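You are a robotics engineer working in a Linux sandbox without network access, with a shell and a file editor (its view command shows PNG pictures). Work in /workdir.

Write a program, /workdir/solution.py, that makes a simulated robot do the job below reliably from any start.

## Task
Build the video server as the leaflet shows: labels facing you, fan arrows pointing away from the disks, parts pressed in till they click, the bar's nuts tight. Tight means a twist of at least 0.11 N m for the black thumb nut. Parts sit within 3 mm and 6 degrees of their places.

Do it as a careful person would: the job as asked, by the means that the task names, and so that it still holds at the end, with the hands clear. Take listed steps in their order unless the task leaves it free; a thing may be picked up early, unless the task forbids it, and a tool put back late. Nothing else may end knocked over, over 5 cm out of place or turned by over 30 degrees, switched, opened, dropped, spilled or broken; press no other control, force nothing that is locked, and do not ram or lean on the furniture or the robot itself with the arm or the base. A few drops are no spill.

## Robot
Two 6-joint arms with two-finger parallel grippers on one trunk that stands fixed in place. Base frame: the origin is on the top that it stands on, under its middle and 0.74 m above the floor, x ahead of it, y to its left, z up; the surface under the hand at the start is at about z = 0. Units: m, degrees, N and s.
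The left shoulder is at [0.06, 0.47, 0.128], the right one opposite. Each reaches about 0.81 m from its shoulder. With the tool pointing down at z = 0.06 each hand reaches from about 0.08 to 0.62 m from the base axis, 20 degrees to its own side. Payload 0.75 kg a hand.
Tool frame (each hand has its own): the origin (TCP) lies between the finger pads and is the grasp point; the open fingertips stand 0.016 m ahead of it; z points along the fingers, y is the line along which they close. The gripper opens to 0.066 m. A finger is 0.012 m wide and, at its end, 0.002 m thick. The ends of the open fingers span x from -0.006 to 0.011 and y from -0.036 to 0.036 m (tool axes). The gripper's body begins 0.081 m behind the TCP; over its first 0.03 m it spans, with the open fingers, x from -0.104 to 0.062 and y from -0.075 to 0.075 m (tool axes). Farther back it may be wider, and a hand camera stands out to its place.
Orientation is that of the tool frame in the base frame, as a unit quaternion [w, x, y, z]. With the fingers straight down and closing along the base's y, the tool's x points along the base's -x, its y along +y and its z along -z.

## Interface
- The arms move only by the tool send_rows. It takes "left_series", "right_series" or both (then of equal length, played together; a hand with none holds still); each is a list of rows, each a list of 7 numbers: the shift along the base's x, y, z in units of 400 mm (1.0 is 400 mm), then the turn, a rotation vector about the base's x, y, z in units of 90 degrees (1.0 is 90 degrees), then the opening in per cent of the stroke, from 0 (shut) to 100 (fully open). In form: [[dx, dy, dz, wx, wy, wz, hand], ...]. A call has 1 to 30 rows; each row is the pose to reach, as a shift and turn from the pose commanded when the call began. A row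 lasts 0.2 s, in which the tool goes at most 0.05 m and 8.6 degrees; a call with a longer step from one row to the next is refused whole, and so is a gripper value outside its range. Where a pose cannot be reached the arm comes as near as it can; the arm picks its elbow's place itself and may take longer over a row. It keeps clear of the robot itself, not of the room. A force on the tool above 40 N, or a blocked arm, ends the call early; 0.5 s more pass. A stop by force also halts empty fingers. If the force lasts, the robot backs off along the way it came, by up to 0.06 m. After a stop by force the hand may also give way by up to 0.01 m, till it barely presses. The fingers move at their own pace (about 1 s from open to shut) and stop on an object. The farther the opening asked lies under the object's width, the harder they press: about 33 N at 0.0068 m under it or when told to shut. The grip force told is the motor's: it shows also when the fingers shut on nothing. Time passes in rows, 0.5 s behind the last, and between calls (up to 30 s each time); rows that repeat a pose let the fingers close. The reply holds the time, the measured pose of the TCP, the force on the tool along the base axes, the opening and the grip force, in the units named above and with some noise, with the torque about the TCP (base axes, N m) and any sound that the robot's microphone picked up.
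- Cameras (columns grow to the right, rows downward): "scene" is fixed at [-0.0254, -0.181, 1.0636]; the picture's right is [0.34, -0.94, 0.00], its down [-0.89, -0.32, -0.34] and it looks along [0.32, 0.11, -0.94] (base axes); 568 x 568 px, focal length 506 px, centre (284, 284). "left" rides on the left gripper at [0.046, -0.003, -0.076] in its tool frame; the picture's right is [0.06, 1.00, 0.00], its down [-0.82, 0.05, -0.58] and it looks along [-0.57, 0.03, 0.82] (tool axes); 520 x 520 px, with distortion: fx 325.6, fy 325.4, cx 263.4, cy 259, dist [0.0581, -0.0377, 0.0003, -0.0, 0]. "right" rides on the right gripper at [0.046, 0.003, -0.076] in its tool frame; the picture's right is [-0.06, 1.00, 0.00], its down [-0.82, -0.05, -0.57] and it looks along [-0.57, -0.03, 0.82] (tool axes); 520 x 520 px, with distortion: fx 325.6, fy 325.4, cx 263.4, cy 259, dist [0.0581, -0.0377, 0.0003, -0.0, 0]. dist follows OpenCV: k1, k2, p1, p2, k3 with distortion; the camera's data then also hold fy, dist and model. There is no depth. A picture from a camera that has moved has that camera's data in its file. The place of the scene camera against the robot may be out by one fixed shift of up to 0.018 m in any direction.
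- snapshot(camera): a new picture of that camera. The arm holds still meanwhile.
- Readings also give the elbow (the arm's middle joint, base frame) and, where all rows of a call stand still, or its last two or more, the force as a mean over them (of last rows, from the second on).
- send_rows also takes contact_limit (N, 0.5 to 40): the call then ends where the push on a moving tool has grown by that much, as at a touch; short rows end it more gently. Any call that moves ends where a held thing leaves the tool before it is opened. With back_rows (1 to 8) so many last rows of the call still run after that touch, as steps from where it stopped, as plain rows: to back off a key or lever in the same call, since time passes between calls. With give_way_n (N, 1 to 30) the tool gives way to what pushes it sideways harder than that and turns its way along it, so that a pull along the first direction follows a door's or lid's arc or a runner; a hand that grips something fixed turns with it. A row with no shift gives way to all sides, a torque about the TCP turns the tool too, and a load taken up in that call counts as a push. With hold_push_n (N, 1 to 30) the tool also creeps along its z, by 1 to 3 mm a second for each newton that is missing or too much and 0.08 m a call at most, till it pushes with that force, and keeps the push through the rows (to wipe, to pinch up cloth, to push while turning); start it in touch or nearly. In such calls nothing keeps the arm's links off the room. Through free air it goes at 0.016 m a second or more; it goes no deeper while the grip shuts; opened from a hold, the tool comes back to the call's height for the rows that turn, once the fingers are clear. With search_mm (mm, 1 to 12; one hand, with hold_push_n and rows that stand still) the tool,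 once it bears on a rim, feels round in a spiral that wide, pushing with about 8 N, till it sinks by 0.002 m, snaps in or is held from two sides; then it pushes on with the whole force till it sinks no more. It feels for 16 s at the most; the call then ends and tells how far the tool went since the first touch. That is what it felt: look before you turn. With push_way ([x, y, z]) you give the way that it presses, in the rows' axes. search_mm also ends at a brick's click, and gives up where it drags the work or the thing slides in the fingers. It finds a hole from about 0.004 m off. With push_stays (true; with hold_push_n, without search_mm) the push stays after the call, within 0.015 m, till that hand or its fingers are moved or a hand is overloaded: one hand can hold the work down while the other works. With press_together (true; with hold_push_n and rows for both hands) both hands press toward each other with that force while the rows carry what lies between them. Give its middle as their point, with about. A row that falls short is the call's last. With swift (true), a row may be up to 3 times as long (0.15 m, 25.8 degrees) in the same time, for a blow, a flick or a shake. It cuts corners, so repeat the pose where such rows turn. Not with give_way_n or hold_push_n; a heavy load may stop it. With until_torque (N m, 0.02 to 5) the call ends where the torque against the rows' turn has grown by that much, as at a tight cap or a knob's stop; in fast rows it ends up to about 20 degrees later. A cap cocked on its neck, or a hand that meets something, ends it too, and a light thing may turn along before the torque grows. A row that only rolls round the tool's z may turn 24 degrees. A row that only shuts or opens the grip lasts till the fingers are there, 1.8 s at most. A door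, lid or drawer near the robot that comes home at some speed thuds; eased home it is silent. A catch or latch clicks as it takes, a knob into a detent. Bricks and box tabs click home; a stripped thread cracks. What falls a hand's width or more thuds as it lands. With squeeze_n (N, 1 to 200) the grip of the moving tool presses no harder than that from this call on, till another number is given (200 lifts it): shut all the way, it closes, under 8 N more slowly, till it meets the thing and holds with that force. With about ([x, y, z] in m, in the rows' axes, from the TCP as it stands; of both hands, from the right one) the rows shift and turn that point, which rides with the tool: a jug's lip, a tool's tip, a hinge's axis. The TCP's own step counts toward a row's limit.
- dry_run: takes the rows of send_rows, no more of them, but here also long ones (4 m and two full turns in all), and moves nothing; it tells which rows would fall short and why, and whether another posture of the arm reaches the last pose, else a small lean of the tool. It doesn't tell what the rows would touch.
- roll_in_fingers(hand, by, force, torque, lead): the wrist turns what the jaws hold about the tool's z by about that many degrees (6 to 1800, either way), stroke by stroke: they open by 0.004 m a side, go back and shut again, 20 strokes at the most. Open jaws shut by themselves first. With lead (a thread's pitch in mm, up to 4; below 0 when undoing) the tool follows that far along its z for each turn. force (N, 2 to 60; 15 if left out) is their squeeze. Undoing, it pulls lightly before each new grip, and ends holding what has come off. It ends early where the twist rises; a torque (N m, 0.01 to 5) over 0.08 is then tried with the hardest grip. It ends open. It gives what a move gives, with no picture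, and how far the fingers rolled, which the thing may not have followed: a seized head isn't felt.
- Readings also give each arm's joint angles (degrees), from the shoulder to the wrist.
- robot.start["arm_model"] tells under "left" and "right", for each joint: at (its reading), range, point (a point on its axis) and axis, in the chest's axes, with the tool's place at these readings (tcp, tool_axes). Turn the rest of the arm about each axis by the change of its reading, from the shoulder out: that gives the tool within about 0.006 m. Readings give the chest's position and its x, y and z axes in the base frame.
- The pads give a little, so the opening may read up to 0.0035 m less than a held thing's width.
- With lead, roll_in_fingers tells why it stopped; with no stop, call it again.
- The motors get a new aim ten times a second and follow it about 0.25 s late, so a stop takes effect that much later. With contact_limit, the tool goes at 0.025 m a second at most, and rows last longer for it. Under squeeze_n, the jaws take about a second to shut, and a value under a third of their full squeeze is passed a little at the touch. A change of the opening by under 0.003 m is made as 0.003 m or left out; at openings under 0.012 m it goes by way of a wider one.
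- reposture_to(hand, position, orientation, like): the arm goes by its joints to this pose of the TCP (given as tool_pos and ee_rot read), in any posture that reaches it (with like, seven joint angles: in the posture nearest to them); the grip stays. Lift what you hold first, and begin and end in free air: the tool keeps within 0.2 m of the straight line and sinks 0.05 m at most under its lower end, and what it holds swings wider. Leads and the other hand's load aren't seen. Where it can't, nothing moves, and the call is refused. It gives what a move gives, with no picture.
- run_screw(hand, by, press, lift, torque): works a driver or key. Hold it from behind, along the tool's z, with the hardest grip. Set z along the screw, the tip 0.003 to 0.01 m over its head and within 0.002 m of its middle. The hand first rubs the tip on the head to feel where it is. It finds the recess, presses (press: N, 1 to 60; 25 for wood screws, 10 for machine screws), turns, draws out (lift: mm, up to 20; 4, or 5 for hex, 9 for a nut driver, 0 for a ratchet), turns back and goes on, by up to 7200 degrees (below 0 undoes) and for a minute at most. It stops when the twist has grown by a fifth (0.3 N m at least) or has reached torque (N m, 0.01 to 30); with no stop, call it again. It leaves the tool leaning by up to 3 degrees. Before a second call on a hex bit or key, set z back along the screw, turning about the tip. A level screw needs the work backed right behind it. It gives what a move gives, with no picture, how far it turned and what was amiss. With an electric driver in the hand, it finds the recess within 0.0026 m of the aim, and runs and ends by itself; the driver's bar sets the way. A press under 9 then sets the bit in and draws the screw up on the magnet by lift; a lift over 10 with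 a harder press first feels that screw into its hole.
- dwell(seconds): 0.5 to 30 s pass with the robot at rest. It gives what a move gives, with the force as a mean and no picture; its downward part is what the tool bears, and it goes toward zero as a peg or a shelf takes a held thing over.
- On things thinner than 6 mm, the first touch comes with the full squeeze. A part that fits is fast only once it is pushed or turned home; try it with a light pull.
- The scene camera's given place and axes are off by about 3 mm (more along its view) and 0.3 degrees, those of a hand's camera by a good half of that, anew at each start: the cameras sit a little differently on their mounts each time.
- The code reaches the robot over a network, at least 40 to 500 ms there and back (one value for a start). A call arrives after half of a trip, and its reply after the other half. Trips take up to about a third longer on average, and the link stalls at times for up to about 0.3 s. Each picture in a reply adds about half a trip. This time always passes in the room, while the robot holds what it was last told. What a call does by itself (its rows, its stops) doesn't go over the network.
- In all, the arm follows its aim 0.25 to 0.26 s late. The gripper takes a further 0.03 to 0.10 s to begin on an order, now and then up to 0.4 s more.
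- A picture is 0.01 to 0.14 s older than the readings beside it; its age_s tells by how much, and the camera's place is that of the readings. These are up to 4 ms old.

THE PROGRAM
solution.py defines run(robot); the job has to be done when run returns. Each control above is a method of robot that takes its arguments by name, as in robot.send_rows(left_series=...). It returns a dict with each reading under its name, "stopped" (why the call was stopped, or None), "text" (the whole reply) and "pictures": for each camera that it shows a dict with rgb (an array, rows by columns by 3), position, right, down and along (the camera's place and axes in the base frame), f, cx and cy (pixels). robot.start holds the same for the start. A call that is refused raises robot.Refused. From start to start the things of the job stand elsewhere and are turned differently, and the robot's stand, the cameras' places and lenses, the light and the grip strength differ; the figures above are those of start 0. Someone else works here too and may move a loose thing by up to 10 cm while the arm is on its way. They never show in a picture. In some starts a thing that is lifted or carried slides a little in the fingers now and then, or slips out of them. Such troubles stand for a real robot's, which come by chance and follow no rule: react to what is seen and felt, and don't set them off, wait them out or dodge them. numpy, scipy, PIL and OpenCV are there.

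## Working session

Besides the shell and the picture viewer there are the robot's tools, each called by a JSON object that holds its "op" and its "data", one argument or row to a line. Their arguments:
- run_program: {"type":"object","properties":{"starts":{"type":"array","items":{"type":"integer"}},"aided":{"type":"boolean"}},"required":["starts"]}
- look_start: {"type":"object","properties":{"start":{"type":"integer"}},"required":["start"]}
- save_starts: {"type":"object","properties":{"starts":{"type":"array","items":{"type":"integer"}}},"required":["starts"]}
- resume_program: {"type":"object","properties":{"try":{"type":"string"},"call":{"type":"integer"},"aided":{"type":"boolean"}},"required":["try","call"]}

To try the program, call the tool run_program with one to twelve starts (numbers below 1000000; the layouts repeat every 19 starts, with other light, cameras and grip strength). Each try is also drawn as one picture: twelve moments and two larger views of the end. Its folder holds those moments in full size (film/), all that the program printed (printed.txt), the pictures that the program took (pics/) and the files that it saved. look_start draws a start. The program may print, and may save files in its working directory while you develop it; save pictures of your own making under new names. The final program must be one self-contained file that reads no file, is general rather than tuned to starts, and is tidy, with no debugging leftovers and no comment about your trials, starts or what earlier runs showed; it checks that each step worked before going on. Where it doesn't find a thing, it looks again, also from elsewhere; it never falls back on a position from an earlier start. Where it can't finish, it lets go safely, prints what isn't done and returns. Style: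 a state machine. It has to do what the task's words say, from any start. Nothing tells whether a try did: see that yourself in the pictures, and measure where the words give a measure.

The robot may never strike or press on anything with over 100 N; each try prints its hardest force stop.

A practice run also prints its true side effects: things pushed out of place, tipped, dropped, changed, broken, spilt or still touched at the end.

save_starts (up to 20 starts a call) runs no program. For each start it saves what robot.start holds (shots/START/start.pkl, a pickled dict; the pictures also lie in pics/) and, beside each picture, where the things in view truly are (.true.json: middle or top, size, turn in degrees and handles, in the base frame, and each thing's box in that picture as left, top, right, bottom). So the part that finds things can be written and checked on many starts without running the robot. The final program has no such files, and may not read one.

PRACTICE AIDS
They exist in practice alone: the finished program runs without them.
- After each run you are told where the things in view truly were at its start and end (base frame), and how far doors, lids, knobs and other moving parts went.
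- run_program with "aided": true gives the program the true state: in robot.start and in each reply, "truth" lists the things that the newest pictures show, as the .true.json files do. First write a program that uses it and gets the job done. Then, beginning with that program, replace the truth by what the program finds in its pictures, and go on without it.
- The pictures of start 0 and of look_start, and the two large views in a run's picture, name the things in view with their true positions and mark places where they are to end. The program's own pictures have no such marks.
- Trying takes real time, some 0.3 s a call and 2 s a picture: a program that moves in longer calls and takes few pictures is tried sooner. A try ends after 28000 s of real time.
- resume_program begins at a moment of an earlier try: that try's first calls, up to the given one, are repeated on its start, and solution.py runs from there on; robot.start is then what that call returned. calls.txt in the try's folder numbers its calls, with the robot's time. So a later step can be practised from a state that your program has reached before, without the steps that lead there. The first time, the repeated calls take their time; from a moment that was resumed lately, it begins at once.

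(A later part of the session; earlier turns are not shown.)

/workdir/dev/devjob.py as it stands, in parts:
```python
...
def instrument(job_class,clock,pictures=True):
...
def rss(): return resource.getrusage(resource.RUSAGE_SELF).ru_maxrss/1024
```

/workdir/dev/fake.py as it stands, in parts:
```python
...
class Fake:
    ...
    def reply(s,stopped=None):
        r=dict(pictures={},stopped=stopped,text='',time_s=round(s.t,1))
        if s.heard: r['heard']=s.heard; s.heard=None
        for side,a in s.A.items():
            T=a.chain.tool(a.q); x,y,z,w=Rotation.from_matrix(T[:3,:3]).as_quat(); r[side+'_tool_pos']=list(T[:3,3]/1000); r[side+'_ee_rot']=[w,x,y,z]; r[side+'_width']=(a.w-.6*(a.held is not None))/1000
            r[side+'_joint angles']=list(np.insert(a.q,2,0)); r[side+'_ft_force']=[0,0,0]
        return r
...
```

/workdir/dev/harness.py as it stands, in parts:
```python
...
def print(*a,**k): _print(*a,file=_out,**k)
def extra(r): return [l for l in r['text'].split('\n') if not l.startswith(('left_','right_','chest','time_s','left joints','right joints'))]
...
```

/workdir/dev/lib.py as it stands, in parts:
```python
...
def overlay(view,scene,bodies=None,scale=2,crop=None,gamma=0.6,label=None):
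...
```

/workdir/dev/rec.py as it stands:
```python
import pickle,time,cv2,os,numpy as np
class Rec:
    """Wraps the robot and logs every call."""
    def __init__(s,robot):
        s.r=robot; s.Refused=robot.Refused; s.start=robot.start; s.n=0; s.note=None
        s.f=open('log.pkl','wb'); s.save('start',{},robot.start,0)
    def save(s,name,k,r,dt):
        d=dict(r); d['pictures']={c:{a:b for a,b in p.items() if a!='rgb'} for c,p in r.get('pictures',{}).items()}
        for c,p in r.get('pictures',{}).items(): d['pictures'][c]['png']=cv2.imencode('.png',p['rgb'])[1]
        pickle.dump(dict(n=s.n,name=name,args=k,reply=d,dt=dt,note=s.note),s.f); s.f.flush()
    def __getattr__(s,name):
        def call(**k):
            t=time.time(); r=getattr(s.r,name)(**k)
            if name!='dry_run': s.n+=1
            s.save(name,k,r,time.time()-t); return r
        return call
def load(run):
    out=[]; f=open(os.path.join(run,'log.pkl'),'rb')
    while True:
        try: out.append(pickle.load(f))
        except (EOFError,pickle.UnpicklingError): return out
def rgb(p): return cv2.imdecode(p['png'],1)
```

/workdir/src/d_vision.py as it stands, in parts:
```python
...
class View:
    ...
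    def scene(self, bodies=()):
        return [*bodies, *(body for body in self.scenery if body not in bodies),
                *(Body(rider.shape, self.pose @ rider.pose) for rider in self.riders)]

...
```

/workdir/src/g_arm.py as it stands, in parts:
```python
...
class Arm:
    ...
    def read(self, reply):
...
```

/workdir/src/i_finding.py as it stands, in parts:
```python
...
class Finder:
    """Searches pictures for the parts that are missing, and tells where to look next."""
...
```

```bash
cd /workdir; df -h /workdir | tail -1; cat > dev/t_job.py <<'E'
exec(open('/workdir/dev/harness.py').read()); exec(open('/workdir/dev/devjob.py').read())
_T=[0.]
_read=Arm.read
def _read2(self,reply):
    _read(self,reply); _T[0]=reply.get('time_s',0)
    if reply.get('stopped') or reply.get('heard') or 'short' in reply.get('text',''): print('      !',str(reply.get('stopped'))[:90],'|',reply.get('heard'),'|',[l[:120] for l in extra(reply) if 'short' in l])
    for l in extra(reply):
        if 'felt' in l or 'sank' in l or 'search' in l: print('      ?',l[:160])
Arm.read=_read2
instrument(Job,lambda j:_T[0])
_rv=Finder.revisit
def _rv2(self,view,part):
    _rv(self,view,part); cv2.imwrite('o%04d_see.jpg'%JOB[0].robot.n,overlay(view,view.scene([part]),[part]+self.world.kit,label='%d %s'%(JOB[0].robot.n,part.kind.name)),[1,85])
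Finder.revisit=_rv2
_fl=Arm.find_load
def _fl2(self,view):
    r=_fl(self,view); part=self.load; cv2.imwrite('o%04d_load.jpg'%JOB[0].robot.n,overlay(view,view.scene([part]),[part]+self.world.kit,label='%d %s'%(JOB[0].robot.n,part.kind.name)),[1,85]); return r
Arm.find_load=_fl2
JOB=[]
@guarded
def run(robot):
    job=Job(robot); JOB.append(job)
    if 'UPTO' in globals(): job.steps=job.steps[:UPTO]
    t0=time.process_time()
    try: job.run()
    finally:
        msg='left %d setbacks %d cpu %.0f rss %.0f'%(len(job.steps),job.setbacks,time.process_time()-t0,rss()); print('END',msg); _print(msg)
E
cat > solution.py <<'E'
exec(open('/workdir/dev/t_job.py').read())
E
```

```text
/dev/vda        252G  2.9G   79G   4% /
```

{"op": "run_program", "data": {
  "starts": [0,1,2,3,4,7]
}}

```text
start 0: the program ran to its end; ended at 238 s after 120 calls; force stops 0; side effects: none; picture: runs/012_start0/film.png
truly, at the start (base frame, m): disk clamp bar middle [0.295, 0.185, 0.02], turned -90.0 degrees; heat sink middle [0.415, -0.225, 0.022], turned -90.0 degrees; red disk drive middle [0.28, 0.285, 0.046], turned -90.0 degrees; yellow disk drive middle [0.37, 0.285, 0.046], turned -90.0 degrees; green disk drive middle [0.235, 0.285, 0.046], turned -90.0 degrees; blue disk drive middle [0.325, 0.285, 0.046], turned -90.0 degrees; black thumb nut middle [0.439, -0.023, 0.014], turned -28.0 degrees; case fan middle [0.213, -0.406, 0.019], turned -90.0 degrees; push pin middle [0.484, -0.299, 0.007], turned 161.0 degrees; black thumb nut middle [0.559, 0.246, 0.006], turned -2.0 degrees; case fan middle [0.559, -0.351, 0.013], turned 64.0 degrees; push pin middle [0.431, -0.145, 0.015], turned -70.0 degrees; memory module middle [0.23, -0.325, 0.023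], turned -90.0 degrees; memory module middle [0.272, -0.325, 0.023], turned -90.0 degrees; camera power card middle [0.317, -0.33, 0.034], turned -90.0 degrees; power module middle [0.44, -0.479, 0.013], turned -112.0 degrees
truly, at the end (base frame, m): disk clamp bar middle [0.295, 0.185, 0.02], turned -90.0 degrees; heat sink middle [0.348, -0.259, 0.022], turned -95.0 degrees; red disk drive middle [0.28, 0.285, 0.046], turned -90.0 degrees; yellow disk drive middle [0.37, 0.285, 0.046], turned -90.0 degrees; green disk drive middle [0.235, 0.285, 0.046], turned -90.0 degrees; blue disk drive middle [0.325, 0.285, 0.046], turned -90.0 degrees; black thumb nut middle [0.439, -0.023, 0.014], turned -28.0 degrees; case fan middle [0.213, -0.406, 0.019], turned -90.0 degrees; push pin middle [0.484, -0.299, 0.007], turned 161.0 degrees; black thumb nut middle [0.559, 0.246, 0.006], turned -2.0 degrees; case fan middle [0.559, -0.351, 0.013], turned 64.0 degrees; push pin middle [0.431, -0.145, 0.015], turned -70.0 degrees; memory module middle [0.23, -0.325, 0.023], turned -90.0 degrees; memory module middle [0.272, -0.325, 0.023], turned -90.0 degrees; camera power card middle [0.317, -0.33, 0.034], turned -90.0 degrees; power module middle [0.44, -0.479, 0.013], turned -112.0 degrees
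left 16 setbacks 0 cpu 20 rss 313

start 1: the program ran to its end; ended at 1009 s after 558 calls; force stops 1, the hardest at 40 N; side effects: none; picture: runs/012_start1/film.png
truly, at the start (base frame, m): disk clamp bar middle [0.345, 0.185, 0.02], turned -90.0 degrees; heat sink middle [0.465, -0.225, 0.022], turned -90.0 degrees; red disk drive middle [0.33, 0.285, 0.046], turned -90.0 degrees; yellow disk drive middle [0.42, 0.285, 0.046], turned -90.0 degrees; green disk drive middle [0.285, 0.285, 0.046], turned -90.0 degrees; blue disk drive middle [0.375, 0.285, 0.046], turned -90.0 degrees; black thumb nut middle [0.495, 0.284, 0.014], turned 5.0 degrees; case fan middle [0.28, -0.225, 0.038], turned -90.0 degrees; push pin middle [0.456, -0.151, 0.015], turned -34.0 degrees; black thumb nut middle [0.249, 0.327, 0.014], turned -69.0 degrees; case fan middle [0.37, -0.225, 0.038], turned -90.0 degrees; push pin middle [0.557, -0.278, 0.007], turned -51.0 degrees; memory module middle [0.28, -0.325, 0.023], turned -90.0 degrees; memory module middle [0.322, -0.325, 0.023], turned -90.0 degrees; camera power card middle [0.367, -0.33, 0.034], turned -90.0 degrees; power module middle [0.401, -0.384, 0.021], turned -89.0 degrees
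truly, at the end (base frame, m): disk clamp bar middle [0.356, 0.063, 0.096], turned -94.0 degrees; heat sink middle [0.279, -0.106, 0.034], turned -94.0 degrees; red disk drive middle [0.301, 0.067, 0.055], turned -94.0 degrees; yellow disk drive middle [0.337, 0.065, 0.055], turned -94.0 degrees; green disk drive middle [0.373, 0.062, 0.055], turned -94.0 degrees; blue disk drive middle [0.409, 0.06, 0.055], turned -94.0 degrees; black thumb nut middle [0.439, 0.058, 0.106], turned -70.0 degrees; case fan middle [0.307, -0.023, 0.045], turned -94.0 degrees; push pin middle [0.277, -0.142, 0.03], turned 124.0 degrees; black thumb nut middle [0.271, 0.069, 0.105], turned 4.0 degrees; case fan middle [0.391, -0.029, 0.045], turned -94.0 degrees; push pin middle [0.282, -0.07, 0.03], turned 124.0 degrees; memory module middle [0.355, -0.111, 0.033], turned -94.0 degrees; memory module middle [0.327, -0.109, 0.033], turned -94.0 degrees; camera power card middle [0.385, -0.113, 0.044], turned -94.0 degrees; power module middle [0.42, -0.115, 0.04], turned -94.0 degrees
left 1 setbacks 2 cpu 43 rss 287

start 2: the program ran to its end; ended at 458 s after 255 calls; force stops 0; side effects: none; picture: runs/012_start2/film.png
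truly, at the start (base frame, m): disk clamp bar middle [0.345, 0.235, 0.02], turned -90.0 degrees; heat sink middle [0.465, -0.175, 0.023], turned -90.0 degrees; red disk drive middle [0.33, 0.335, 0.047], turned -90.0 degrees; yellow disk drive middle [0.42, 0.335, 0.047], turned -90.0 degrees; green disk drive middle [0.285, 0.335, 0.046], turned -90.0 degrees; blue disk drive middle [0.375, 0.335, 0.047], turned -90.0 degrees; black thumb nut middle [0.468, 0.348, 0.015], turned 12.0 degrees; case fan middle [0.196, 0.028, 0.019], turned -180.0 degrees; push pin middle [0.571, -0.248, 0.007], turned 64.0 degrees; black thumb nut middle [0.472, 0.175, 0.015], turned -26.0 degrees; case fan middle [0.211, -0.335, 0.021], turned -179.0 degrees; memory module middle [0.28, -0.275, 0.023], turned -90.0 degrees; memory module middle [0.322, -0.275, 0.023], turned -90.0 degrees; camera power card middle [0.367, -0.28, 0.034], turned -90.0 degrees; power module middle [0.421, -0.405, 0.013], turned 66.0 degrees; video server chassis middle [0.335, 0.033, 0.058], turned -90.0 degrees
truly, at the end (base frame, m): disk clamp bar middle [0.345, 0.235, 0.02], turned -90.0 degrees; heat sink middle [0.271, -0.059, 0.034], turned -90.0 degrees; red disk drive middle [0.329, 0.335, 0.046], turned -90.0 degrees; green disk drive middle [0.284, 0.335, 0.046], turned -90.0 degrees; case fan middle [0.196, 0.028, 0.019], turned -180.0 degrees; push pin middle [0.271, -0.096, 0.03], turned 140.0 degrees; black thumb nut middle [0.471, 0.175, 0.014], turned -26.0 degrees; case fan middle [0.211, -0.335, 0.021], turned -160.0 degrees; push pin middle [0.48, -0.263, 0.018], turned 90.0 degrees; memory module middle [0.28, -0.275, 0.023], turned -90.0 degrees; memory module middle [0.322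, -0.275, 0.023], turned -90.0 degrees; camera power card middle [0.367, -0.28, 0.034], turned -90.0 degrees; power module middle [0.421, -0.405, 0.013], turned 66.0 degrees; yellow cloth middle [0.337, 0.497, 0.019], its own corners [[0.226, 0.512, 0.005], [0.267, 0.485, 0.001], [0.4, 0.439, 0.001], [0.393, 0.596, 0.002]], 23% lying open; green cloth middle [0.503, 0.495, 0.018], its own corners [[0.553, 0.591, 0.001], [0.539, 0.463, 0.002], [0.557, 0.392, 0.001], [0.432, 0.554, 0.001]], 30% lying open
left 14 setbacks 2 cpu 47 rss 311

start 3: the program ran to its end; ended at 1202 s after 686 calls; force stops 0; side effects: none; picture: runs/012_start3/film.png
truly, at the start (base frame, m): disk clamp bar middle [0.345, 0.235, 0.02], turned -90.0 degrees; heat sink middle [0.465, -0.175, 0.022], turned -90.0 degrees; red disk drive middle [0.33, 0.335, 0.046], turned -90.0 degrees; yellow disk drive middle [0.42, 0.335, 0.046], turned -90.0 degrees; green disk drive middle [0.285, 0.335, 0.046], turned -90.0 degrees; blue disk drive middle [0.375, 0.335, 0.046], turned -90.0 degrees; black thumb nut middle [0.104, 0.32, 0.006], turned -134.0 degrees; case fan middle [0.62, -0.25, 0.013], turned -9.0 degrees; push pin middle [0.462, 0.044, 0.015], turned -45.0 degrees; black thumb nut middle [0.467, 0.206, 0.014], turned 85.0 degrees; case fan middle [0.37, -0.175, 0.038], turned -90.0 degrees; push pin middle [0.282, -0.39, 0.007], turned 131.0 degrees; memory module middle [0.28, -0.275, 0.023], turned -90.0 degrees; memory module middle [0.322, -0.275, 0.023], turned -90.0 degrees; camera power card middle [0.367, -0.28, 0.034], turned -90.0 degrees; power module middle [0.421, -0.393, 0.017], turned -47.0 degrees
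truly, at the end (base frame, m): disk clamp bar middle [0.334, 0.114, 0.096], turned -90.0 degrees; heat sink middle [0.271, -0.06, 0.034], turned -89.0 degrees; red disk drive middle [0.28, 0.114, 0.055], turned -90.0 degrees; yellow disk drive middle [0.316, 0.114, 0.055], turned -90.0 degrees; green disk drive middle [0.352, 0.114, 0.055], turned -90.0 degrees; blue disk drive middle [0.388, 0.114, 0.055], turned -90.0 degrees; black thumb nut middle [0.418, 0.114, 0.105], turned 12.0 degrees; case fan middle [0.292, 0.024, 0.045], turned -90.0 degrees; push pin middle [0.27, -0.024, 0.03], turned -62.0 degrees; black thumb nut middle [0.25, 0.114, 0.105], turned 130.0 degrees; case fan middle [0.376, 0.024, 0.045], turned -90.0 degrees; push pin middle [0.271, -0.096, 0.03], turned -14.0 degrees; memory module middle [0.346, -0.06, 0.033], turned -90.0 degrees; memory module middle [0.318, -0.06, 0.033], turned -90.0 degrees; camera power card middle [0.376, -0.06, 0.044], turned -90.0 degrees; power module middle [0.412, -0.06, 0.04], turned -90.0 degrees
left 0 setbacks 3 cpu 46 rss 374

start 4: the program ran to its end; ended at 796 s after 373 calls; force stops 0; side effects: none; picture: runs/012_start4/film.png
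truly, at the start (base frame, m): disk clamp bar middle [0.345, 0.235, 0.02], turned -90.0 degrees; heat sink middle [0.464, -0.175, 0.022], turned -90.0 degrees; red disk drive middle [0.33, 0.335, 0.046], turned -90.0 degrees; yellow disk drive middle [0.419, 0.335, 0.047], turned -90.0 degrees; green disk drive middle [0.285, 0.335, 0.046], turned -90.0 degrees; blue disk drive middle [0.375, 0.335, 0.047], turned -90.0 degrees; black thumb nut middle [0.584, 0.301, 0.006], turned 130.0 degrees; case fan middle [0.533, -0.224, 0.018], turned 0.0 degrees; push pin middle [0.222, -0.325, 0.015], turned -25.0 degrees; black thumb nut middle [0.467, 0.089, 0.014], turned 132.0 degrees; case fan middle [0.37, -0.175, 0.038], turned -90.0 degrees; push pin middle [0.426, -0.333, 0.015], turned -51.0 degrees; memory module middle [0.28, -0.275, 0.023], turned -90.0 degrees; memory module middle [0.322, -0.275, 0.023], turned -90.0 degrees; camera power card middle [0.367, -0.28, 0.034], turned -90.0 degrees; power module middle [0.242, -0.418, 0.013], turned -151.0 degrees
truly, at the end (base frame, m): disk clamp bar middle [0.344, 0.235, 0.02], turned -90.0 degrees; heat sink middle [0.271, -0.061, 0.034], turned -90.0 degrees; red disk drive middle [0.329, 0.335, 0.046], turned -90.0 degrees; yellow disk drive middle [0.418, 0.335, 0.046], turned -90.0 degrees; green disk drive middle [0.284, 0.335, 0.046], turned -90.0 degrees; blue disk drive middle [0.374, 0.335, 0.046], turned -90.0 degrees; black thumb nut middle [0.584, 0.301, 0.006], turned 130.0 degrees; case fan middle [0.535, -0.225, 0.017], turned 0.0 degrees; push pin middle [0.271, -0.024, 0.03], turned 162.0 degrees; black thumb nut middle [0.467, 0.089, 0.014], turned 132.0 degrees; case fan middle [0.37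, -0.175, 0.038], turned -90.0 degrees; push pin middle [0.271, -0.096, 0.03], turned 165.0 degrees; memory module middle [0.347, -0.062, 0.041], turned -89.0 degrees; memory module middle [0.319, -0.06, 0.033], turned -90.0 degrees; camera power card middle [0.367, -0.28, 0.034], turned -90.0 degrees; power module middle [0.242, -0.418, 0.013], turned -151.0 degrees
left 12 setbacks 13 cpu 51 rss 294

start 7: the program ran to its end; ended at 352 s after 196 calls; force stops 0; side effects: none; picture: runs/012_start7/film.png
truly, at the start (base frame, m): disk clamp bar middle [0.345, 0.235, 0.02], turned -90.0 degrees; heat sink middle [0.483, -0.175, 0.022], turned -94.0 degrees; red disk drive middle [0.33, 0.335, 0.046], turned -90.0 degrees; yellow disk drive middle [0.42, 0.335, 0.046], turned -90.0 degrees; green disk drive middle [0.285, 0.335, 0.046], turned -90.0 degrees; blue disk drive middle [0.375, 0.335, 0.046], turned -90.0 degrees; black thumb nut middle [0.599, 0.304, 0.006], turned -10.0 degrees; case fan middle [0.214, -0.346, 0.021], turned -129.0 degrees; push pin middle [0.431, -0.381, 0.007], turned 156.0 degrees; black thumb nut middle [0.503, 0.238, 0.014], turned -176.0 degrees; case fan middle [0.473, 0.092, 0.021], turned -166.0 degrees; push pin middle [0.301, -0.389, 0.007], turned -27.0 degrees; memory module middle [0.28, -0.275, 0.023], turned -90.0 degrees; memory module middle [0.322, -0.275, 0.023], turned -90.0 degrees; camera power card middle [0.367, -0.28, 0.034], turned -90.0 degrees; power module middle [0.619, -0.237, 0.013], turned 96.0 degrees
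truly, at the end (base frame, m): disk clamp bar middle [0.345, 0.235, 0.02], turned -90.0 degrees; heat sink middle [0.271, -0.06, 0.034], turned -90.0 degrees; red disk drive middle [0.33, 0.335, 0.046], turned -90.0 degrees; yellow disk drive middle [0.42, 0.335, 0.046], turned -90.0 degrees; green disk drive middle [0.285, 0.335, 0.046], turned -90.0 degrees; blue disk drive middle [0.375, 0.335, 0.046], turned -90.0 degrees; black thumb nut middle [0.599, 0.304, 0.006], turned -10.0 degrees; case fan middle [0.214, -0.346, 0.021], turned -130.0 degrees; black thumb nut middle [0.502, 0.238, 0.014], turned -176.0 degrees; case fan middle [0.473, 0.092, 0.021], turned -166.0 degrees; push pin middle [0.451, -0.295, 0.019], turned -55.0 degrees; memory module middle [0.28, -0.275, 0.023], turned -90.0 degrees; memory module middle [0.322, -0.275, 0.023], turned -90.0 degrees; camera power card middle [0.367, -0.28, 0.034], turned -90.0 degrees; power module middle [0.619, -0.237, 0.013], turned 96.0 degrees; yellow cloth middle [0.337, 0.497, 0.019], its own corners [[0.226, 0.512, 0.005], [0.267, 0.485, 0.001], [0.4, 0.439, 0.001], [0.393, 0.596, 0.002]], 23% lying open
left 14 setbacks 13 cpu 22 rss 319
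```

```bash
cd /workdir; for s in 0 2; do echo "#### $s"; cut -c1-175 runs/012_start$s/out.txt | grep -v "^      [a-z]* [a-z].* share .* ev \|Not done" | awk 'NR<=75'; done
```

```text
#### 0
  38   54.4 cpu 13.4 l survey   missing {}
  38   54.4 cpu  0.1 l plan     heat sink right w40 ->seat [-64. -90.  35.] cost 0.2 tilt 0/0 q [[34, 22, 97, 3, 60, -55], [66, 15, 106, 2, 58, -24]]
  41   72.9 cpu  0.4 r approach heat sink [ 130.5 -205.    21.9] up [-0.01 -0.    1.  ] share 0.01 ev [0.]
  43   75.3 cpu  0.2 r search   missing {'heat sink': 1} at [ 130.46 -205.04]
  45   77.8 cpu  0.2 r search   missing {'heat sink': 1} at [ 120. -302.]
  47   80.8 cpu  0.2 r search   missing {'heat sink': 1} at [   8. -182.]
  49   83.9 cpu  0.2 r search   missing {'heat sink': 1} at [ 206. -272.]
  52   90.6 cpu  0.2 l search   missing {'heat sink': 1} at [-96. 518.]
  55   96.1 cpu  0.2 r search   missing {'heat sink': 1} at [  34. -278.]
  58  102.4 cpu  0.2 l search   missing {'heat sink': 1} at [326. 518.]
  61  108.8 cpu  0.2 r search   missing {'heat sink': 1} at [-214. -294.]
  63  112.4 cpu  0.2 r search   missing {'heat sink': 1} at [-142.   56.]
  66  119.3 cpu  0.2 l search   missing {'heat sink': 1} at [-136.  336.]
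  69  125.6 cpu  0.2 r search   missing {'heat sink': 1} at [ 176. -116.]
  71  129.9 cpu  0.2 r search   missing {'heat sink': 1} at [-232.  -76.]
  74  137.2 cpu  0.2 l search   missing {'heat sink': 1} at [282. 410.]
  77  144.2 cpu  0.2 r search   missing {'heat sink': 1} at [ 342. -422.]
  79  147.9 cpu  0.2 r search   missing {'heat sink': 1} at [ -76. -482.]
  82  154.3 cpu  0.2 l search   missing {'heat sink': 1} at [152. 518.]
  84  159.2 cpu  0.2 l search   missing {'heat sink': 1} at [-242.  172.]
  87  166.4 cpu  0.2 r search   missing {'heat sink': 1} at [-120. -162.]
  90  173.1 cpu  0.2 l search   missing {'heat sink': 1} at [104. 308.]
  93  179.6 cpu  0.2 r search   missing {'heat sink': 1} at [ 220. -486.]
  96  186.3 cpu  0.2 l search   missing {'heat sink': 1} at [172. 134.]
  98  190.8 cpu  0.2 l search   missing {'heat sink': 1} at [334. 280.]
 101  198.1 cpu  0.2 r search   missing {'heat sink': 1} at [ 190. -190.]
 103  201.4 cpu  0.2 r search   missing {'heat sink': 1} at [  70. -490.]
 106  207.4 cpu  0.2 l search   missing {'heat sink': 1} at [-250.  336.]
 108  211.0 cpu  0.2 l search   missing {'heat sink': 1} at [-10. 270.]
 110  214.2 cpu  0.2 l search   missing {'heat sink': 1} at [-96. 416.]
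 113  219.9 cpu  0.2 r search   missing {'heat sink': 1} at [-128. -378.]
 116  226.8 cpu  0.2 l search   missing {'heat sink': 1} at [-244.   66.]
 118  231.8 cpu  0.2 l search   missing {'heat sink': 1} at [184.  32.]
The heat sink was not found.
 120  237.5 cpu  0.0 l finish   
 120  237.5 cpu  0.0 l give_up  
END left 16 setbacks 0 cpu 20 rss 313
#### 2
  38   51.4 cpu 18.4 l survey   missing {}
  38   51.4 cpu  0.1 l plan     heat sink right w40 ->seat [-64. -90.  35.] cost 0.2 tilt 1/0 q [[36, 36, 74, 1, 71, -52], [63, 27, 86, 0, 67, -24]]
  41   74.2 cpu  0.4 r approach heat sink [ 130.1 -205.2   22.3] up [ 0. -0.  1.] share 0.89 ev [0.]
  44   79.5 cpu  0.0 r grasp    width 39.0 miss [ 0.   0.2  0.9  0.1 -0.3 -0.1]
  46   84.2 cpu  0.5 r carry    share 0.78 in hand [ 0.1  0.   1.  -0.1  0.1  0.1] ev [0.]
  51   91.3 cpu  0.0 r insert   height 1.5 miss [ 0.6  0.9  0.   0.2 -0.1 -0.1] clicked False F [-1.3, -3.7, 5.0]
  54   95.3 cpu  0.0 r release  
The heat sink is in.
  56   96.3 cpu  0.2 r check    
  56   96.3 cpu  0.2 r plan     push pin right w13 ->rack [ 135. -340.   19.] cost 14.1 tilt 45/45 q [[11, 34, 94, 63, 41, -98], [37, 43, 74, -34, 94, -43]]
  59  103.7 cpu  0.2 r approach push pin [ 237.  -279.     6.4] up [1. 0. 0.] share 0.82 ev [0.]
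  62  108.2 cpu  0.0 r grasp    width 11.4 miss [ 1.9 -0.7  1.3  0.4 -0.  -0.2]
  64  114.4 cpu  0.2 r carry    
Trouble in carry: the push pin is not in the hand
  66  117.4 cpu  0.0 r recover  
  68  119.3 cpu  0.3 r search   missing {'push pin': 1} at [ 135.5  -339.83]
  70  121.9 cpu  0.5 r search   missing {'push pin': 1} at [  18.07 -371.12]
  72  125.3 cpu  0.3 r search   missing {'push pin': 1} at [ 230. -290.]
  74  128.0 cpu  0.5 r search   missing {'push pin': 1} at [ 164. -448.]
  76  131.0 cpu  0.6 r search   missing {'push pin': 1} at [  18. -326.]
  79  137.4 cpu  0.7 l search   missing {'push pin': 1} at [-142.  518.]
  81  140.3 cpu  0.4 l search   missing {'push pin': 1} at [-75.8  377.72]
  84  145.9 cpu  0.3 r search   missing {'push pin': 1} at [-246. -334.]
  84  145.9 cpu  0.3 r plan     push pin right w13 ->spot [-200. -140.    7.] cost 19.7 tilt 0/0 q [[10, 33, 82, 0, 65, -74], [78, 14, 114, 0, 52, -9]]
  86  150.5 cpu  0.2 r approach push pin [ 202.7 -418.5    6.2] up [1. 0. 0.] share 0.96 ev [0.]
  90  156.7 cpu  0.0 r grasp    width 11.5 miss [ 0.6 -0.2 -0.6 -0.  -0.3  0.1]
  92  162.0 cpu  0.2 r carry    share 0.73 in hand [-0.7  0.   0.5 -0.   2.8 -0.2] ev [0.]
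  94  164.9 cpu  0.0 r set_down height 0.1 miss [-0.7  0.5 -0.   0.4 -0.1  0.1] clicked False F [-0.8, -2.4, 5.1]
  97  168.5 cpu  0.0 r release  
  97  168.5 cpu  0.1 r plan     push pin right w13 ->rack [ 135. -340.   19.] cost 13.5 tilt 53/38 q [[69, 8, 152, 150, 35, -165], [5, 19, 113, 52, 47, 76]]
 100  177.8 cpu  0.3 r approach push pin [-202.  -139.     6.2] up [-1.    0.    0.01] share 0.85 ev [0.]
 106  186.1 cpu  0.0 r grasp    width 11.6 miss [-1.7  1.3  1.6  0.6  0.  -0. ]
 109  194.5 cpu  0.2 r carry    share 0.81 in hand [-1.5 -0.4  7.1  0.4  4.1 -0.1] ev [0.]
 109  194.5 cpu  0.1 r plan     push pin right w13 ->rack [ 135. -340.   19.] cost 9.1 tilt 37/33 q [[5, 17, 111, 49, 50, 80], [33, 13, 118, -47, 35, -92]]
 112  205.9 cpu  0.2 r carry    
Trouble in carry: the push pin is not in the hand
 114  208.5 cpu  0.0 r recover  
 116  210.2 cpu  0.3 r search   missing {} at [ 137.09 -340.3 ]
 116  210.2 cpu  0.3 r plan     push pin right w21 ->spot [-200. -140.    7.] cost 19.1 tilt 0/0 q [[25, 21, 101, 0, 58, -40], [78, 15, 113, 0, 52, 66]]
 118  215.0 cpu  0.2 r approach push pin [ 101.5 -325.6   14.5] up [1. 0. 0.] share 0.93 ev [0.]
 122  221.0 cpu  0.0 r grasp    width 19.9 miss [-0.  -0.2 -0.4 -0.1  0.2 -0.1]
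 124  226.8 cpu  0.2 r carry    share 0.76 in hand [ 0.1 -0.2 -1.   0.2 -0.1 -0.2] ev [0.]
 126  229.6 cpu  0.0 r set_down height 0.7 miss [ 0.3 -0.6  0.   0.  -0.1 -0.1] clicked False F [0.4, -0.3, 8.2]
 129  233.2 cpu  0.0 r release  
 129  233.2 cpu  0.1 r plan     push pin right w13 ->rack [ 135. -290.   19.] cost 12.9 tilt 53/38 q [[59, 10, 147, 116, 40, -152], [16, 17, 117, 58, 31, 91]]
 132  243.1 cpu  0.2 r approach push pin [-198.9 -138.9    6.1] up [ 1.   -0.    0.01] share 0.84 ev [0.]
 137  250.4 cpu  0.0 r grasp    width 11.7 miss [-0.1  0.9  1.6  0.3  0.2 -0.3]
 140  259.7 cpu  0.2 r carry    share 0.89 in hand [-0.2 -0.4  6.1 -0.   3.  -0.6] ev [0.]
 140  259.7 cpu  0.1 r plan     push pin right w13 ->rack [ 135. -290.   19.] cost 9.2 tilt 37/34 q [[16, 14, 116, 52, 33, 97], [36, 14, 118, -48, 27, -101]]
 143  271.8 cpu  0.2 r carry    share 0.43 in hand [0.1 0.1 0.1 0.  0.1 0.1] ev [0.]
 148  278.6 cpu  0.0 r insert   height 1.7 miss [ 0.6  0.4 -0.1  0.1 -0.2  0.1] clicked False F [0.1, 0.7, 5.5]
 151  282.2 cpu  0.0 r release  
 151  282.2 cpu  0.0 r plan     push pin right w13 ->seat [ -64. -126.   30.] cost 1.6 tilt 0/0 q [[27, 28, 87, 0, 65, 0], [61, 22, 95, 0, 63, -26]]
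 153  287.7 cpu  0.2 r approach push pin [ 135.3 -290.3   19.2] up [0. 0. 1.] share 0.29 ev [0.]
 155  289.6 cpu  0.3 r search   missing {'push pin': 1} at [ 135.3 -290.3]
 157  292.0 cpu  0.6 r search   missing {'push pin': 1} at [  52. -346.]
 159  295.0 cpu  0.3 r search   missing {'push pin': 1} at [ 136. -180.]
 161  297.4 cpu  0.5 r search   missing {'push pin': 1} at [  36. -246.]
 163  300.4 cpu  0.3 r search   missing {'push pin': 1} at [ 218. -378.]
 165  302.8 cpu  0.3 r search   missing {'push pin': 1} at [ 130. -402.]
 167  305.3 cpu  0.5 r search   missing {'push pin': 1} at [ 166. -302.]
 169  308.2 cpu  0.3 r search   missing {'push pin': 1} at [ 184. -210.]
 169  308.2 cpu  0.0 r plan     push pin right w13 ->seat [ -64. -126.   30.] cost 1.6 tilt 0/0 q [[21, 24, 93, 0, 62, -6], [61, 22, 95, 0, 63, -26]]
 171  312.2 cpu  0.2 r approach push pin [ 135.7 -340.7   19.1] up [ 0. -0.  1.] share 0.95 ev [0.]
 174  317.1 cpu  0.0 r grasp    width 11.5 miss [-0.5  0.4  0.3  0.1 -0.2  0. ]
 176  322.0 cpu  0.3 r carry    share 0.79 in hand [-0.7 -0.1  0.2 -0.4 -3.8  0. ] ev [0.]
 180  327.9 cpu  0.0 r insert   height 4.5 miss [ 0.2  0.5  0.   0.1 -0.1 -0.1] clicked False F [1.2, 0.0, 9.9]
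      ! None | snap | []
 181  329.9 cpu  0.0 r press    height -1.6 miss [ 0.2  0.5 -0.  -0.2  0.3 -0.1] clicked True F [3.1, 4.8, 10.2]
 184  333.5 cpu  0.0 r release  
The push pin is in.
 184  333.5 cpu  0.0 r check    
 186  336.8 cpu  0.3 r search   missing {} at [  56. -392.]
 186  336.8 cpu  0.0 r plan     push pin right w13 ->seat [-64. -54.  30.] cost 0.1 tilt 0/0 q [[21, 24, 93, 0, 62, -6], [65, 33, 76, 0, 71, -22]]
 188  340.0 cpu  0.2 r approach push pin [ 135.6 -340.7   19.5] up [0. 0. 1.] share 0.29 ev [0.]
```

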